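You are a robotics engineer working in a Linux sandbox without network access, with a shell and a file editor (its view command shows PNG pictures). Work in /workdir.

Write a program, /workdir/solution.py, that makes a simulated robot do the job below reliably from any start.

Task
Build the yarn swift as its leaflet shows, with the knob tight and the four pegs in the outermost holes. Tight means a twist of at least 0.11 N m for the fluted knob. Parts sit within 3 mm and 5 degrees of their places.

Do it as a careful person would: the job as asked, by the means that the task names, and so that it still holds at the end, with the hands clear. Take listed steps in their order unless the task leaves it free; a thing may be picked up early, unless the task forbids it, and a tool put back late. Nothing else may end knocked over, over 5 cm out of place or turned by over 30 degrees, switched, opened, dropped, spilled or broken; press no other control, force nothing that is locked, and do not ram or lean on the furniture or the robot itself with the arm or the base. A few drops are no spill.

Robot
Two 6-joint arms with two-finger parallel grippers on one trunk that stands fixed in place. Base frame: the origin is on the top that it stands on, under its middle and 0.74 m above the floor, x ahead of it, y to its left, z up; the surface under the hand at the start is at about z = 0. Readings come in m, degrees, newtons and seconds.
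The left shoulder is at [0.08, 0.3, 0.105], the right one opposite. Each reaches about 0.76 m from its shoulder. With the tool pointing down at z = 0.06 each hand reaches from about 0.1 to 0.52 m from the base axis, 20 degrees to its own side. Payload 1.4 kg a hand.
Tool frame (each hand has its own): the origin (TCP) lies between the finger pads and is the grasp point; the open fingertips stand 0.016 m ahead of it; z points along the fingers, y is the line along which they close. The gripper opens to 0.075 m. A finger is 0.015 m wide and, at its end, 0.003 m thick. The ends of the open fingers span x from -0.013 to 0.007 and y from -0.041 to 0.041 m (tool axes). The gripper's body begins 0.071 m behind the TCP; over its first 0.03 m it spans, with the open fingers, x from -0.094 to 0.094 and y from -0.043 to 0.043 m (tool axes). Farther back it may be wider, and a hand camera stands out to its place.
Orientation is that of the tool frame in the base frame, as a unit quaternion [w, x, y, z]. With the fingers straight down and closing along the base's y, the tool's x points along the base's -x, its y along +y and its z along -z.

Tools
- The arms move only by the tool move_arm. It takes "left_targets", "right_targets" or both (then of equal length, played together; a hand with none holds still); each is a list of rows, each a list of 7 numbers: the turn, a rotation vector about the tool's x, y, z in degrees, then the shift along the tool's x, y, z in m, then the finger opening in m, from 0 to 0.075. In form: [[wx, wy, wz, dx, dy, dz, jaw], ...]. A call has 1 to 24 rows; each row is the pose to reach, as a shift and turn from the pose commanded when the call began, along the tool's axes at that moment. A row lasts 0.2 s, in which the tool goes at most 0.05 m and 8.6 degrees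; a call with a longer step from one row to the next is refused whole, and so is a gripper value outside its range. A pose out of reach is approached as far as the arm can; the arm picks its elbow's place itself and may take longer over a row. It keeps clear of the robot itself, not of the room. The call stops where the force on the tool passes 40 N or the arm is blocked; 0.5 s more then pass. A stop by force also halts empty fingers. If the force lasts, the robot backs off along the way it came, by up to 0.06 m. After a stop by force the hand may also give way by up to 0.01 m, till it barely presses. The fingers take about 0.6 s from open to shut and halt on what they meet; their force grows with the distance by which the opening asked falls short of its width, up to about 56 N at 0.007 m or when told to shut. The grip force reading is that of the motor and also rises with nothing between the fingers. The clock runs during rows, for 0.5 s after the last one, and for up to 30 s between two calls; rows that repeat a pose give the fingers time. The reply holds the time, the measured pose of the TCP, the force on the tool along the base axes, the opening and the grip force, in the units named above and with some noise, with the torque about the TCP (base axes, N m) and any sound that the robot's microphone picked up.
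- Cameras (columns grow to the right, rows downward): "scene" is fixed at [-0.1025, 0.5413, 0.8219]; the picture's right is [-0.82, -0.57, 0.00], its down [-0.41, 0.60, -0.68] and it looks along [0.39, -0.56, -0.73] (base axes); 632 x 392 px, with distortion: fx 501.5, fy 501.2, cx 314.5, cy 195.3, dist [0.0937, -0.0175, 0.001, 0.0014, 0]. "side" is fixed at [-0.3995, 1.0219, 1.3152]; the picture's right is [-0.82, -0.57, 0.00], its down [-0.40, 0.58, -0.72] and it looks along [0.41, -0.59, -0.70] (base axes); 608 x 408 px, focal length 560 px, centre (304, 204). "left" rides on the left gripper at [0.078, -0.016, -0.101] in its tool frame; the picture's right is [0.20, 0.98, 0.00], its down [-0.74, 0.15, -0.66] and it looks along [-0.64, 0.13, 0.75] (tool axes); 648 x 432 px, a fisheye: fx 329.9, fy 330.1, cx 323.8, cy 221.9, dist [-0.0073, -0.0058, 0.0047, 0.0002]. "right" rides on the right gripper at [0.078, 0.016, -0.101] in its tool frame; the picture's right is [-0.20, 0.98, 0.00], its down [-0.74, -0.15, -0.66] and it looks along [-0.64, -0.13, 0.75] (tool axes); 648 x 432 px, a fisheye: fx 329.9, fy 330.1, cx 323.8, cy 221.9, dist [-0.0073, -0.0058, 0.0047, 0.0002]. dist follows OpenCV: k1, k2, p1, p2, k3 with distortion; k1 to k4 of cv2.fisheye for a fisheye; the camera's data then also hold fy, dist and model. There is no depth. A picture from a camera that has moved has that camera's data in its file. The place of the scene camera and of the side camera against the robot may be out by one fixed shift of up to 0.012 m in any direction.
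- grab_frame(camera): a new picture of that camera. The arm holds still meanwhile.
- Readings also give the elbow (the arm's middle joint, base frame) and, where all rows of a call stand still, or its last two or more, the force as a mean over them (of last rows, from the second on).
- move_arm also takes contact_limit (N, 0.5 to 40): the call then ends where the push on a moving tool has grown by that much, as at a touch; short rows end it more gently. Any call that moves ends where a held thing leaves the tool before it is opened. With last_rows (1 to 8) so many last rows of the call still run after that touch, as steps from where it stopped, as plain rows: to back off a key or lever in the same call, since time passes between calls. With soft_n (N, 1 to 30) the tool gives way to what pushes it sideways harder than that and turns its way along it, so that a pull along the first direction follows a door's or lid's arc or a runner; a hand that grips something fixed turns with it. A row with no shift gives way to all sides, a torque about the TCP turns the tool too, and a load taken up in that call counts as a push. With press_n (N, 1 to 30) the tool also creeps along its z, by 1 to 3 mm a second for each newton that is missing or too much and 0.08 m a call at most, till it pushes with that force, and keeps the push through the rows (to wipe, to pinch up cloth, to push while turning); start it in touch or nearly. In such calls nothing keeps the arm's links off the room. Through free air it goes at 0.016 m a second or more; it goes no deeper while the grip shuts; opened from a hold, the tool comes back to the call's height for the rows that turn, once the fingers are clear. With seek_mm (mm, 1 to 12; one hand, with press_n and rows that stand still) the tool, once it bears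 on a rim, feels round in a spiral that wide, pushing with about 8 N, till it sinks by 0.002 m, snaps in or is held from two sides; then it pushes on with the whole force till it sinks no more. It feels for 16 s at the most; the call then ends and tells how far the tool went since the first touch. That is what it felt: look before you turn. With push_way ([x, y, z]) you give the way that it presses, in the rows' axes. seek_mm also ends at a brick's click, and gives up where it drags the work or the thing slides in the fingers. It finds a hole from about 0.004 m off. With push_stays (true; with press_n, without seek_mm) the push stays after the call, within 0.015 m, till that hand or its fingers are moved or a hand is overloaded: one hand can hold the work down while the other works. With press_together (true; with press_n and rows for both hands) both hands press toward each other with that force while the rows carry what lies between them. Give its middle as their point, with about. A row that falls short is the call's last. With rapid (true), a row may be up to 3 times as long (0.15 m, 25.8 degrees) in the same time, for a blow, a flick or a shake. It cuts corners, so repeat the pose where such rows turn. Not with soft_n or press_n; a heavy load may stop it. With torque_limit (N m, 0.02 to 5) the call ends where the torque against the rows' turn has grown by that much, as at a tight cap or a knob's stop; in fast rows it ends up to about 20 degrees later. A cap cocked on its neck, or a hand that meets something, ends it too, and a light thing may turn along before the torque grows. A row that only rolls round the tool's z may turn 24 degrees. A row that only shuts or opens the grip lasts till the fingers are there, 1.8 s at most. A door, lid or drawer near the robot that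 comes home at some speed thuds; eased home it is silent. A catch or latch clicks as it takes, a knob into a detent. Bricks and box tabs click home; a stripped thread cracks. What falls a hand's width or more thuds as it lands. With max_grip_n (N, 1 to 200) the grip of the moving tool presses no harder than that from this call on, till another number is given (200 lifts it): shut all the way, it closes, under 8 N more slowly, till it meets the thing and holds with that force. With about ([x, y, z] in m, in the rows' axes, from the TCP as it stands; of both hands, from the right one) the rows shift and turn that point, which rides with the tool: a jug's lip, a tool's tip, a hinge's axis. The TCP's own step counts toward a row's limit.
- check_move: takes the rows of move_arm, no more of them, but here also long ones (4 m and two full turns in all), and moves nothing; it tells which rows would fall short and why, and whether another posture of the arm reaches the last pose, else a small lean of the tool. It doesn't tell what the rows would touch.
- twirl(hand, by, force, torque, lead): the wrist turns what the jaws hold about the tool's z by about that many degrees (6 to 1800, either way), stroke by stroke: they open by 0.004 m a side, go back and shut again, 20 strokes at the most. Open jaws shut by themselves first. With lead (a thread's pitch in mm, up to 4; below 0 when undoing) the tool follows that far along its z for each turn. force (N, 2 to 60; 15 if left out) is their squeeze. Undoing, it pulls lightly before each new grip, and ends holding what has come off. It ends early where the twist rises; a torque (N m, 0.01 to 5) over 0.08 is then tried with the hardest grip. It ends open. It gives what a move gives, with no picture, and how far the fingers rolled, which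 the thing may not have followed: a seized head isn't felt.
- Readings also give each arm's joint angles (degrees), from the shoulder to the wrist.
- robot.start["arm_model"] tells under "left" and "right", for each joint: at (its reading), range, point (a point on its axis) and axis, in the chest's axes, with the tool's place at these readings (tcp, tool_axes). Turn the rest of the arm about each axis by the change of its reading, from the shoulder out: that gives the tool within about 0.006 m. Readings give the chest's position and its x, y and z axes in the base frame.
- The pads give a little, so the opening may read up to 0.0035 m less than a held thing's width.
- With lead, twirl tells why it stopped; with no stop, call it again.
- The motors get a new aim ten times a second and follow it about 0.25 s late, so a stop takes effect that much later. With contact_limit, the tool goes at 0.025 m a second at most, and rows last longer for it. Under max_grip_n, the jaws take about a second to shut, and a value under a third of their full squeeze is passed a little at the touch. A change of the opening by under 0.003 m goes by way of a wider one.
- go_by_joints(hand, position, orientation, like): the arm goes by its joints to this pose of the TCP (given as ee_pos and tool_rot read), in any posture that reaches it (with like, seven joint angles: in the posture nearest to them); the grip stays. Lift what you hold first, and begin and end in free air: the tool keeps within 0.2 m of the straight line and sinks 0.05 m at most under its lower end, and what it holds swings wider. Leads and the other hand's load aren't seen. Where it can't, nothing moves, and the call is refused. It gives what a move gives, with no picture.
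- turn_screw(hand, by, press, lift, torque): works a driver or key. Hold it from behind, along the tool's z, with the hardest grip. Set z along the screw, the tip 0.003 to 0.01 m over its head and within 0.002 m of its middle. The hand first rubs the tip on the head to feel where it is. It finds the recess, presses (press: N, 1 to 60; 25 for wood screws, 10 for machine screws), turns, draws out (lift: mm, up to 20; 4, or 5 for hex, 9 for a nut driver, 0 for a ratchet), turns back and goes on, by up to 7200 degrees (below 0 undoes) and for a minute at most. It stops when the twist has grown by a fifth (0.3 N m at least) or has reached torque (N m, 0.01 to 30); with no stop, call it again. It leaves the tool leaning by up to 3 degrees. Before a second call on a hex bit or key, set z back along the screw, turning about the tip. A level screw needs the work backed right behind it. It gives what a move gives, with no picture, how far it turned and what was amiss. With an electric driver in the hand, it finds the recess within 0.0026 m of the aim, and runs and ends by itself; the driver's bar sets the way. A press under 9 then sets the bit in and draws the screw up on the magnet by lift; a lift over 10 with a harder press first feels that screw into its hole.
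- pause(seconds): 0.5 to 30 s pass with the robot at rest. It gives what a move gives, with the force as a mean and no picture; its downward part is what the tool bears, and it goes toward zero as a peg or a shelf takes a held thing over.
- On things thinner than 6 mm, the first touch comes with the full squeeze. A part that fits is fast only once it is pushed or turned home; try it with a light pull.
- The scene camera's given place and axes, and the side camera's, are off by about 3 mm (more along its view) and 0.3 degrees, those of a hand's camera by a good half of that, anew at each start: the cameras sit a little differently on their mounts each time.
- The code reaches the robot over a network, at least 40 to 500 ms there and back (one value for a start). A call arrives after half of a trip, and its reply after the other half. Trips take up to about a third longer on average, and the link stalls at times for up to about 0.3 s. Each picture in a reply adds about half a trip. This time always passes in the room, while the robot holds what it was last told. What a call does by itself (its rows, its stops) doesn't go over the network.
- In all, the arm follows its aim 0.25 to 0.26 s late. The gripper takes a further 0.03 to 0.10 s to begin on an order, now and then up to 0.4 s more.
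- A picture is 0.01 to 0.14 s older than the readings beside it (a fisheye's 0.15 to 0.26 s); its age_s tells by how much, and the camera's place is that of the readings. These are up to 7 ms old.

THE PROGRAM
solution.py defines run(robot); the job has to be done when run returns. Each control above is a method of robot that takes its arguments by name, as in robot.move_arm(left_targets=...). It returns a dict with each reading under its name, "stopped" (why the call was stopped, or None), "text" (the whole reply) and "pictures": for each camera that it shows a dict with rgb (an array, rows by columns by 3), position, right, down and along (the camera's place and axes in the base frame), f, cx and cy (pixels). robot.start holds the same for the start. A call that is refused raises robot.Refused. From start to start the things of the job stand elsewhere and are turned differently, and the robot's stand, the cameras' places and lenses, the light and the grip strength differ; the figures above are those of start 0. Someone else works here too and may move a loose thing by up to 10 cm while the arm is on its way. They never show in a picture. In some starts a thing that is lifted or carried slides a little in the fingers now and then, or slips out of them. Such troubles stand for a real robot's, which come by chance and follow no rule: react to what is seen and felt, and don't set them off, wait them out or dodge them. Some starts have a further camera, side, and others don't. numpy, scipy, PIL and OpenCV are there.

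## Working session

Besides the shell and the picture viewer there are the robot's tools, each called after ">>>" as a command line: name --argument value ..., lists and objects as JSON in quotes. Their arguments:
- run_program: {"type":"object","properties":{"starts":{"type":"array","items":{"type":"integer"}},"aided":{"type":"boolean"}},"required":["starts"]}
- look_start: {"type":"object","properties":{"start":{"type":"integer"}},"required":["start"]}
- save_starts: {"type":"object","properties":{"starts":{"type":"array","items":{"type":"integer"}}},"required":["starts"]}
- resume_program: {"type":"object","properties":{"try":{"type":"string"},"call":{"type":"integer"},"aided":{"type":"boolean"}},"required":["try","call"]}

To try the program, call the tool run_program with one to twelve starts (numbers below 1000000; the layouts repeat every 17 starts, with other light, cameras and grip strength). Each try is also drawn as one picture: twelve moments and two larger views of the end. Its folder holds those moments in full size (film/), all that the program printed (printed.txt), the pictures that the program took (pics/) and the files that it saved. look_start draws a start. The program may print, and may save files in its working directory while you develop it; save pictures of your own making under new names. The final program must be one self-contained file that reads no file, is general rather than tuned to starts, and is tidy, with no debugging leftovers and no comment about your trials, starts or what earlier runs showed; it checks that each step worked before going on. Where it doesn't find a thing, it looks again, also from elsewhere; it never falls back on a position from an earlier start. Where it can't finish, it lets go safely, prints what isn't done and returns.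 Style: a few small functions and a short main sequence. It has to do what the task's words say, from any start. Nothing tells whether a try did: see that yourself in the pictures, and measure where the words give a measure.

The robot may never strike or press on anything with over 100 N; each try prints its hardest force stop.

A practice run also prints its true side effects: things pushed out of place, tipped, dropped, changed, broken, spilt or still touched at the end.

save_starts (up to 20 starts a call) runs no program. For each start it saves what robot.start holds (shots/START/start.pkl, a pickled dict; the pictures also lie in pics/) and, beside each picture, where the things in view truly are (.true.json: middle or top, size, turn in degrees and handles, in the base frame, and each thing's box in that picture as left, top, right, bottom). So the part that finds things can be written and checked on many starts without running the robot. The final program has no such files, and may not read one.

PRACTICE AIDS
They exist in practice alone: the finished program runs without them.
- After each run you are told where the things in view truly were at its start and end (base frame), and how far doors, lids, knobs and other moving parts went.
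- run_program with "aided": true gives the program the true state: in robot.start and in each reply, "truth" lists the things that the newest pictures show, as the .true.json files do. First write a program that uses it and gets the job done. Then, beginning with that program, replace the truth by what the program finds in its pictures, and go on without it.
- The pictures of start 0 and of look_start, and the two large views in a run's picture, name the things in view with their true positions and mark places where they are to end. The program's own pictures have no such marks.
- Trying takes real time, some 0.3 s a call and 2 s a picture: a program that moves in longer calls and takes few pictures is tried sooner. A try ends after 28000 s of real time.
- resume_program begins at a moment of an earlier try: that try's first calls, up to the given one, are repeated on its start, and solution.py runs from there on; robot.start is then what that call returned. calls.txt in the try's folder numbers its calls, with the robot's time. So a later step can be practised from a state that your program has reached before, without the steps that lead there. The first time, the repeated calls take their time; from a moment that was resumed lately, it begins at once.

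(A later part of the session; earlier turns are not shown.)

```bash
cd /workdir; ls; ls dev runs; cat dev/base.py; cat dev/t2.py
```

```text
dev
pics
runs
shots
solution.py
start0
dev:
ba0.py
ba7.pkl
base.py
cal7.txt
col.py
em0.py
exp.py
fing.py
fit0.py
geo.py
kin0.py
lay.py
mask_left.npy
mask_right.npy
mont.py
poses7.pkl
t1.py
t2.py
vis.py

runs:
002_start0
003_start7
004_start7
005_start7
006_start7
007_start7
008_start7
009_start7
010_start7
011_start7
012_start7
013_start7
014_start7
015_start7
016_start7
017_start17
017_start18
017_start19
017_start20
017_start21
017_start22
import numpy as np, cv2, pickle, os, time
from scipy.spatial.transform import Rotation as Rot
np.set_printoptions(precision=4,suppress=True,linewidth=200)

def quat(q): return Rot.from_quat([q[1],q[2],q[3],q[0]]).as_matrix()
DOWN=np.diag([-1.,1,-1])
def Rz(a):
    c,s=np.cos(np.radians(a)),np.sin(np.radians(a)); return np.array([[c,-s,0],[s,c,0],[0,0,1]])
def Ry(a):
    c,s=np.cos(np.radians(a)),np.sin(np.radians(a)); return np.array([[c,0,s],[0,1,0],[-s,0,c]])
def Rx(a):
    c,s=np.cos(np.radians(a)),np.sin(np.radians(a)); return np.array([[1,0,0],[0,c,-s],[0,s,c]])
SIDE={'left':1,'right':-1}
def fk(name,a,links=False):
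    p=np.array([0.06,0.3*SIDE[name],0.105]); R=Rz(a[0]); P=[p];A=[R[:,2]]
    p=p+R@[0.02,0,0]; R=R@Ry(a[1]); P.append(p);A.append(R[:,1])
    p=p+R@[0,0,0.264]; R=R@Ry(a[2]-90); P.append(p);A.append(R[:,1])
    p=p+R@[0.245,0,0.06]; R=R@Ry(a[3]-90); P.append(p);A.append(R[:,1])
    p=p+R@[0,0,-0.074]; P.append(p);A.append(R[:,0]); R=R@Rx(a[4])@DOWN@Rz(a[5]); P.append(p);A.append(R[:,2])
    p=p+R@[0.044,0,0.1662]
    return (p,R,np.array(P),np.array(A)) if links else (p,R)
def ik(name,p,R):
    W=p-R@[0.044,0,0.1662]-[0.06,0.3*SIDE[name],0.105]
    yaw=np.degrees(np.arctan2(W[1],W[0])); M=Rz(-yaw)@R; z=M[:,2]
    b=np.degrees(np.arcsin(np.clip(z[1],-1,1))); pitch=np.degrees(np.arctan2(-z[0],-z[2]))
    C=(Ry(pitch)@Rx(b)@DOWN).T@M; c=np.degrees(np.arctan2(C[1,0],C[0,0]))
    v=np.array([np.hypot(W[0],W[1])-0.02,0,W[2]])+Ry(pitch)@[0,0,0.074]
    d=np.hypot(v[0],v[2]); L1,L2=0.264,np.hypot(0.245,0.06)
    cs=(d*d-L1*L1-L2*L2)/(2*L1*L2)
    if abs(cs)>1: return None
    e=np.arccos(cs); sh=np.degrees(np.arctan2(v[0],v[2])-np.arctan2(L2*np.sin(e),L1+L2*np.cos(e)))
    el=np.degrees(e+np.arctan2(0.06,0.245))
    return np.array([yaw,sh,el,pitch+180-sh-el,b,c])
LO=np.array([-148,-88,2,-88,-88,-118.]);HI=np.array([148,118,175,88,88,118.])
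def margin(a): return -99 if a is None else min((a-LO).min(),(HI-a).min())
def joints(name,q):
    s=SIDE[name]; return np.array([-s*q[0],q[1],q[3],q[4],s*(q[5]-90),-s*q[6]])
LOG=[]
class Hand:
    def __init__(s,robot,name):
        s.robot,s.name=robot,name
        s.take(robot.start); s.cp,s.cR=s.p.copy(),s.R.copy(); s.jaw=0.075
    def take(s,r):
        s.r=r; s.p=np.array(r[s.name+'_ee_pos']); s.R=quat(r[s.name+'_tool_rot'])
        s.f=np.array(r[s.name+'_wrist_force']); s.w=r[s.name+'_gripper_width']; s.q=joints(s.name,r[s.name+'_joint angles'])
    def go(s,p=None,R=None,jaw=None,step=0.035,turn=7,hold=0,joint=False,quiet=False,**kw):
        p=s.cp if p is None else np.array(p,float); R=s.cR if R is None else R
        if jaw is not None: s.jaw=jaw
        d=p-s.cp; w=Rot.from_matrix(s.cR.T@R).as_rotvec(degrees=True)
        n=max(1,int(np.ceil(max(np.linalg.norm(d)/step,np.linalg.norm(w)/turn))))
        if joint:
            a0,a1=ik(s.name,s.cp,s.cR),ik(s.name,p,R)
            while True:
                path=[fk(s.name,a0+(a1-a0)*i/n) for i in range(n+1)]
                if all(np.linalg.norm(u[0]-v[0])<step and Rot.from_matrix(u[1].T@v[1]).magnitude()<np.radians(turn) for u,v in zip(path,path[1:])): break
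                n+=1
            path=path[1:]
        else: path=[(s.cp+d*(i+1)/n,s.cR@Rot.from_rotvec(w*(i+1)/n,degrees=True).as_matrix()) for i in range(n)]
        m=min(margin(ik(s.name,*x)) for x in path)
        if m<0: print('UNREACHABLE',p,m,ik(s.name,p,R)); return None
        path+=[path[-1]]*hold
        while path:
            part,path=path[:24],path[24:]
            rows=[[float(x) for x in [*Rot.from_matrix(s.cR.T@b).as_rotvec(degrees=True),*(s.cR.T@(a-s.cp)),s.jaw]] for a,b in part]
            r=s.robot.move_arm(**{s.name+'_targets':rows},**kw)
            s.cp,s.cR=part[-1]
            s.take(r)
            LOG.append(('move',s.name,r,s.cp.copy(),s.cR.copy()))
            extra=[(k,v) for k,v in r.items() if k not in s.robot.start and k not in ('truth',) and 'joints allow' not in k]
            if r['stopped']: s.cp,s.cR=s.p.copy(),s.R.copy(); break
        if not quiet: print(s.name,'t',r['time_s'],'cmd',s.cp.round(4),'err',((s.p-s.cp)*1000).round(1),'dq',(ik(s.name,s.p,s.R)-ik(s.name,s.cp,s.cR)).round(2),'f',s.f,'w',s.w,'q',s.q,r['stopped'],extra)
        return r
def snap(robot,cam,tag=''):
    r=robot.grab_frame(camera=cam)
    LOG.append((tag,cam,r))
    return r
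def dump(): pickle.dump(LOG,open('log.pkl','wb'))
def truth(r,name): return [t for t in r['truth'] if t['name']==name]
def polar(h,th,r,z,tilt,psi):
    s=SIDE[h.name]; a=np.radians(s*th)
    return np.array([0.06+r*np.cos(a),0.3*s+r*np.sin(a),z]),Rz(s*(th+psi))@Ry(-tilt)@DOWN
def run(robot):
    t0=time.time()
    H=[Hand(robot,n) for n in SIDE]
    for h in H:
        s=SIDE[h.name]; d=h.p[:2]-[0.06,0.3*s]; th=s*np.degrees(np.arctan2(d[1],d[0]))
        h.go(*polar(h,th,np.hypot(*d)-0.04,0.19,20,0),jaw=0,joint=True,quiet=True)
        h.go(*polar(h,th,0.17,0.21,20,0),joint=True,quiet=True)
        h.go(*polar(h,50,0.17,0.21,20,0),joint=True,quiet=True)
    for h in H:
        for v in ((45,0.17,0.21,20,-10),(20,0.17,0.168,3,15),(-5,0.17,0.21,20,-15),(-30,0.17,0.168,3,15),(-55,0.17,0.21,20,15),(-80,0.17,0.168,3,-15)):
            h.go(*polar(h,*v),joint=True,quiet=True); snap(robot,h.name)
        h.go(*polar(h,50,0.17,0.21,20,0),joint=True,quiet=True)
    snap(robot,'scene')
    dump(); print('real',time.time()-t0)
```

```bash
cd /workdir; cat dev/vis.py dev/geo.py dev/fit0.py dev/lay.py
```

```text
import sys; sys.path.insert(0,'/workdir/dev')
from base import *
class Cam:
    def __init__(s,d):
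        s.d=d; s.rgb=d['rgb']; s.p=np.array(d['position'],float)
        M=np.array([d['right'],d['down'],d['along']],float).T; U,_,V=np.linalg.svd(M); s.R=U@V
        s.f=np.array([d['f'],d.get('fy',d['f'])]); s.c=np.array([d['cx'],d['cy']]); s.k=np.array(d.get('dist',[0]*5),float); s.fish=d.get('model')=='fisheye'
    def px(s,P,p=None,R=None):
        Q=(np.asarray(P,float)-(s.p if p is None else p))@(s.R if R is None else R); k=s.k
        if s.fish:
            r=np.hypot(Q[...,0],Q[...,1])+1e-12; t=np.arctan2(r,Q[...,2]); t2=t*t
            g=t*(1+t2*(k[0]+t2*(k[1]+t2*(k[2]+t2*k[3]))))/r
            return Q[...,:2]*g[...,None]*s.f+s.c
        x,y=Q[...,0]/Q[...,2],Q[...,1]/Q[...,2]; r2=x*x+y*y; g=1+r2*(k[0]+r2*(k[1]+r2*k[4]))
        return np.stack([x*g+2*k[2]*x*y+k[3]*(r2+2*x*x),y*g+k[2]*(r2+2*y*y)+2*k[3]*x*y],-1)*s.f+s.c
def crop(im,x0,y0,x1,y1,k=4): return cv2.resize(im[y0:y1,x0:x1],None,fx=k,fy=k,interpolation=cv2.INTER_CUBIC)
def save(f,im): cv2.imwrite(f,im[...,::-1])
def grid(ims,cols):
    h=max(i.shape[0] for i in ims);w=max(i.shape[1] for i in ims)
    M=np.zeros((h*((len(ims)+cols-1)//cols),w*cols,3),np.uint8)
    for k,i in enumerate(ims): M[(k//cols)*h:(k//cols)*h+i.shape[0],(k%cols)*w:(k%cols)*w+i.shape[1]]=i
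    return M
from vis import *
from scipy.spatial import ConvexHull
G=dict(foot_r=0.08,foot_h=0.018,foot_b=0.003,shank_r=0.005,shank_z=0.078,tip_r=0.004,sp_r=0.024,sp_hole=0.006,sp_b=0.0005,wa_r=0.019,wa_hole=0.006,
 arm_w=0.017,arm_l=0.22,arm_b=0.0015,arm_c=0.006,h1=0.2,h2=0.165,h3=0.13,hole=0.006,chole=0.006,notch=0.018,kn_r=0.018,kn_lobe=0.004,kn_z=0.008,kn_b=0.002,stem=0.01,
 peg_r=0.007,peg_r2=0.007,ball=0.0105,ball_z=0.1145,bl_b=0.002)
def ring(r,z,n=48,c=(0,0)):
    a=np.arange(n)*2*np.pi/n; return np.stack([c[0]+r*np.cos(a),c[1]+r*np.sin(a),np.full(n,z)],1)
def prof(z0,z1,b):
    return [(b*(1-np.sin(a)),z0+b*(1-np.cos(a))) for a in np.radians([0,30,60,90])]+[(b*(1-np.sin(a)),z1-b*(1-np.cos(a))) for a in np.radians([0,30,60,90])]
def drum(r,z0,z1,b=0,n=48,cs=((0,0),)): return np.vstack([ring(r-d,z,n,c) for d,z in prof(z0,z1,b) for c in cs])
def slab(l,w,z0,z1,c,b): return drum(c,z0,z1,b,16,[(i*(l-c),j*(w-c)) for i in(-1,1) for j in(-1,1)])
def model(kind,g):
    if kind=='swift foot': return dict(solid={'disc':drum(g['foot_r'],0,g['foot_h'],g['foot_b'],96),'shank':drum(g['shank_r'],g['foot_h'],g['shank_z']),'tip':drum(g['tip_r'],g['shank_z'],0.09)},loop={})
    if kind=='thick spacer': return dict(solid={'body':drum(g['sp_r'],0,0.022,g['sp_b'])},loop={'hole':ring(g['sp_hole'],0.022)})
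    if kind=='nylon washer': return dict(solid={'body':drum(g['wa_r'],0,0.008,0.0003)},loop={'hole':ring(g['wa_hole'],0.008)})
    if 'swift arm' in kind:
        L={f'h{i}{s}':ring(g['hole'],0.02,24,(s*g[f'h{i}'],0)) for i in(1,2,3) for s in(-1,1)}
        L['c']=ring(g['chole'],0.02 if 'upper' in kind else 0.01,24)
        return dict(solid={'body':slab(g['arm_l'],g['arm_w'],0,0.02,g['arm_c'],g['arm_b'])},loop=L)
    if kind=='fluted knob': return dict(solid={'body':drum(g['kn_lobe'],g['kn_z'],0.026,g['kn_b'],24,ring(g['kn_r']-g['kn_lobe'],0,6)[:,:2]),'stem':drum(g['stem'],0,g['kn_z'])},loop={})
    if kind=='swift peg': return dict(solid={'rod':np.vstack([ring(g['peg_r'],0.015),ring(g['peg_r2'],0.11)]),'ball':np.vstack([ring(g['ball']*np.cos(a),g['ball_z']+g['ball']*np.sin(a),24) for a in np.radians(np.arange(-80,90,10))])},loop={})
    if kind=='peg block': return dict(solid={'body':slab(0.025,0.095,0,0.024,0.004,g['bl_b'])},loop={})
def outline(V,eye):
    D=V-eye; ax=D.mean(0); ax/=np.linalg.norm(ax)
    if (D@ax).min()<0.3*np.linalg.norm(D,axis=1).max(): ax=np.array([0,0,-1.]) if (D[:,2]<0).all() else ax
    u=np.cross(ax,[0.6,0.8,0.0]); u/=np.linalg.norm(u); v=np.cross(ax,u)
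    q=np.stack([D@u,D@v],1)/(D@ax)[:,None]
    return V[cv2.convexHull(q.astype(np.float32)*1000,returnPoints=False)[:,0]]
def dense(P,step):
    P=np.vstack([P,P[:1]]); s=np.r_[0,np.cumsum(np.linalg.norm(np.diff(P,axis=0),axis=1))]
    t=np.linspace(0,s[-1],max(12,int(s[-1]/step)),endpoint=False)
    return np.stack([np.interp(t,s,P[:,k]) for k in range(3)],1)
def curves(things,g,eye):
    out=[]
    for i,t in enumerate(things):
        m=model(t['name'],g)
        if m is None: continue
        R,p=t['R'],t['p']
        for k,V in m['solid'].items(): out.append((i,k,outline(V@R.T+p,eye),True))
        for k,V in m['loop'].items(): out.append((i,k,V@R.T+p,False))
    return out
def from_truth(T): return [dict(name=t['name'],R=Rz(t['yaw']),p=np.array([*t['centre'][:2],t['foot_top_z'][0]])) for t in T if model(t['name'],G)]
def overlay(cam,things,g,p=None,R=None,k=2):
    im=cv2.resize(cam.rgb,None,fx=k,fy=k,interpolation=cv2.INTER_CUBIC); p=cam.p if p is None else p
    for i,_,P,_ in curves(things,g,p):
        u=cam.px(dense(P,0.002),p,R); u=(u+0.5)*k-0.5
        cv2.polylines(im,[np.round(u*16).astype(np.int32)],True,(0,255,0),1,cv2.LINE_AA,4)
    return im[::-1,::-1].copy() if cam.fish else im
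def load(run):
    L=pickle.load(open(f'/workdir/runs/{run}/log.pkl','rb')); last={}; out=[]
    for e in L:
        if e[0]=='move': last=e[2]
        else:
            c=Cam(e[2]['pictures'][e[1]]); c.name=e[1]; c.read=last; c.truth=e[2].get('truth'); c.tag=e[0]; out.append(c)
    return out
from geo import *
from scipy.ndimage import map_coordinates
from scipy.optimize import least_squares
MASK={n:cv2.dilate(np.load(f'/workdir/dev/mask_{n}.npy'),np.ones((9,9),np.uint8)) for n in SIDE}
def prep(c):
    im=c.rgb.astype(np.float32); lr=np.log((im[...,2]+5)/(im[...,0]+5)); m=(lr>0.12)&(im.max(2)>70)
    c.table=np.median(im[m],0); t=c.table
    im=cv2.GaussianBlur(im,(0,0),0.7)
    c.F={'warm':(im[...,0]/t[0]-im[...,2]/t[2]),'dark':-(im/t).mean(2),'light':(im/t).mean(2)}
def samp(F,u): return cv2.remap(F,u[...,0].astype(np.float32),u[...,1].astype(np.float32),cv2.INTER_LINEAR,borderMode=cv2.BORDER_REPLICATE)
def feat(name,k):
    if k in('tip',): return 'light'
    if k=='shank': return None
    if k=='stem': return 'warm'
    if name=='thick spacer': return 'dark'
    if k in('body','disc','rod','ball'): return 'warm' if name!='nylon washer' else 'light'
    return 'dark'
def samples(c,things,g,p,R,step=0.003):
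    cs=curves(things,g,p); S=[]
    polys=[(i,k,c.px(dense(P,0.004),p,R).astype(np.float32),np.linalg.norm(things[i]['p']-p)) for i,k,P,sol in cs if sol]
    occ=[]
    for i,k,u,d in polys:
        m=np.zeros(c.rgb.shape[:2],np.uint8); cv2.fillPoly(m,[np.round(u).astype(np.int32)],1); occ.append(m)
    tot=np.sum(occ,0).astype(np.uint8)
    for j,(i,k,P,sol) in enumerate(cs):
        f=feat(things[i]['name'],k)
        if f is None: continue
        Q=dense(P,step if sol and k not in('tip',) else 0.002); u=c.px(Q,p,R); t=np.roll(u,-1,0)-np.roll(u,1,0); t/=np.linalg.norm(t,axis=1)[:,None]+1e-9
        n=np.stack([t[:,1],-t[:,0]],1)
        if cv2.contourArea(u.astype(np.float32),True)<0: n=-n
        ok=(u[:,0]>8)&(u[:,0]<640)&(u[:,1]>8)&(u[:,1]<424)&(np.linalg.norm(Q-p,axis=1)<0.45)
        ui=np.clip(np.round(u+3*n*sol).astype(int),0,[647,431])
        ok&=MASK[c.name][ui[:,1],ui[:,0]]==0
        if k=='tip': ok&=Q[:,2]>0.081
        elif sol: ok&=tot[ui[:,1],ui[:,0]]==0
        else: ok&=tot[ui[:,1],ui[:,0]]<=1
        if ok.any(): S.append((j,f,Q[ok],u[ok],n[ok]))
    return S,cs
def edges(c,f,u,n,rng):
    d=np.arange(-rng-1,rng+1.01,0.5); pr=samp(c.F[f],u[:,None]+d[None,:,None]*n[:,None]); gr=pr[:,:-4]-pr[:,4:]; dd=d[2:-2]
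    k=np.argmax(gr*np.exp(-0.3*(dd/rng)**2),1); k=np.clip(k,1,len(dd)-2); r=np.arange(len(u))
    a,b,e=gr[r,k-1],gr[r,k],gr[r,k+1]; off=np.clip(0.5*(a-e)/np.minimum(a-2*b+e,-1e-6),-1,1)
    return dd[k]+off*0.5,(b>0.04)&(b>=a*0.98)&(b>=e*0.98)
def fitcam(c,things,g,p,R,ranges=(25,18,12,8,5,3,2,2)):
    p0,R0=p,R
    for rng in ranges:
        S,cs=samples(c,things,g,p,R); Q=[];N=[];U=[];J=[]
        for j,f,q,u,n in S:
            d,ok=edges(c,f,u,n,rng); Q.append(q[ok]);N.append(n[ok]);U.append((u+d[:,None]*n)[ok]);J.append(np.full(ok.sum(),j))
        Q,N,U,J=map(np.concatenate,(Q,N,U,J))
        def res(x): 
            pp,RR=p+x[:3],Rot.from_rotvec(x[3:]).as_matrix()@R
            return np.r_[((c.px(Q,pp,RR)-U)*N).sum(1)/(rng/4),(pp-p0)/0.02,Rot.from_matrix(RR@R0.T).as_rotvec()/0.1]
        x=least_squares(res,np.zeros(6),loss='cauchy',x_scale=0.01).x
        r=res(x)[:-6]*rng/4
        p,R=p+x[:3],Rot.from_rotvec(x[3:]).as_matrix()@R
    return p,R,(Q,N,U,J,r,cs)
if __name__=='__main__':
    C=load('003_start7'); T=from_truth(C[-2].truth); C=C[:-2]; out=[]
    for c in C:
        prep(c); p,R,(Q,N,U,J,r,cs)=fitcam(c,T,G,c.p,c.R); out.append((p,R))
        print(c.name,((p-c.p)*1000).round(1),Rot.from_matrix(R@c.R.T).as_rotvec(degrees=True).round(2),len(r),np.median(abs(r)).round(2))
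    pickle.dump(out,open('poses7.pkl','wb'))
    save('/workdir/pics/m2.png',grid([overlay(C[i],T,G,*out[i],k=1) for i in (1,4,14,20,25,29)],2))
from vis import *
import json,glob
def things(s):
    T=[]
    for f in glob.glob(f'/workdir/shots/{s}/pics/*.true.json'):
        for t in json.load(open(f))['things']:
            if not any(t['name']==o['name'] and t['centre']==o['centre'] for o in T): T.append(t)
    return T
def draw(T,k=330):
    W,Hh=int(1.45*k),int(0.9*k); im=np.full((Hh,W,3),235,np.uint8)
    px=lambda p:(int((0.75-p[1])*k),int((0.78-p[0])*k))
    for s in(-1,1):
        for r,c in((0.05,(0,0,0)),(0.39,(180,180,255)),(0.5,(200,200,200))): cv2.circle(im,px((0.06,0.3*s)),int(r*k),c,1)
    cv2.circle(im,px((0,0)),int(0.05*k),(0,0,0),1)
    for t in T:
        c=np.array(t['centre']); n=t['name']
        col={'swift foot':(120,60,20),'thick spacer':(0,0,0),'nylon washer':(255,255,255),'fluted knob':(255,0,0),'lower swift arm':(220,170,60),'upper swift arm':(60,170,60),'swift peg':(90,30,0),'peg block':(220,190,120)}.get(n,(150,150,200))
        if n in('swift foot','thick spacer','nylon washer','fluted knob','swift peg','tulip bloom'): cv2.circle(im,px(c),int(t['size'][0]/2*k),col,-1); cv2.circle(im,px(c),int(t['size'][0]/2*k),(0,0,0),1)
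        else:
            P=[px(c+Rz(t['yaw'])@[i*t['size'][0]/2,j*t['size'][1]/2,0]) for i,j in((1,1),(1,-1),(-1,-1),(-1,1))]
            cv2.polylines(im,[np.array(P)],True,col,2)
        if n=='swift foot': cv2.circle(im,px(c),int(0.22*k),(200,120,120),1)
    return im
if __name__=='__main__':
    ims=[]
    for s in range(17):
        T=things(s); im=draw(T); cv2.putText(im,str(s),(5,25),0,0.9,(0,0,0),2); ims.append(im)
    save('/workdir/pics/m.png',grid(ims[:9],3)); save('/workdir/pics/m2.png',grid(ims[9:],3))
    print({t['name'] for s in range(17) for t in things(s)})
```

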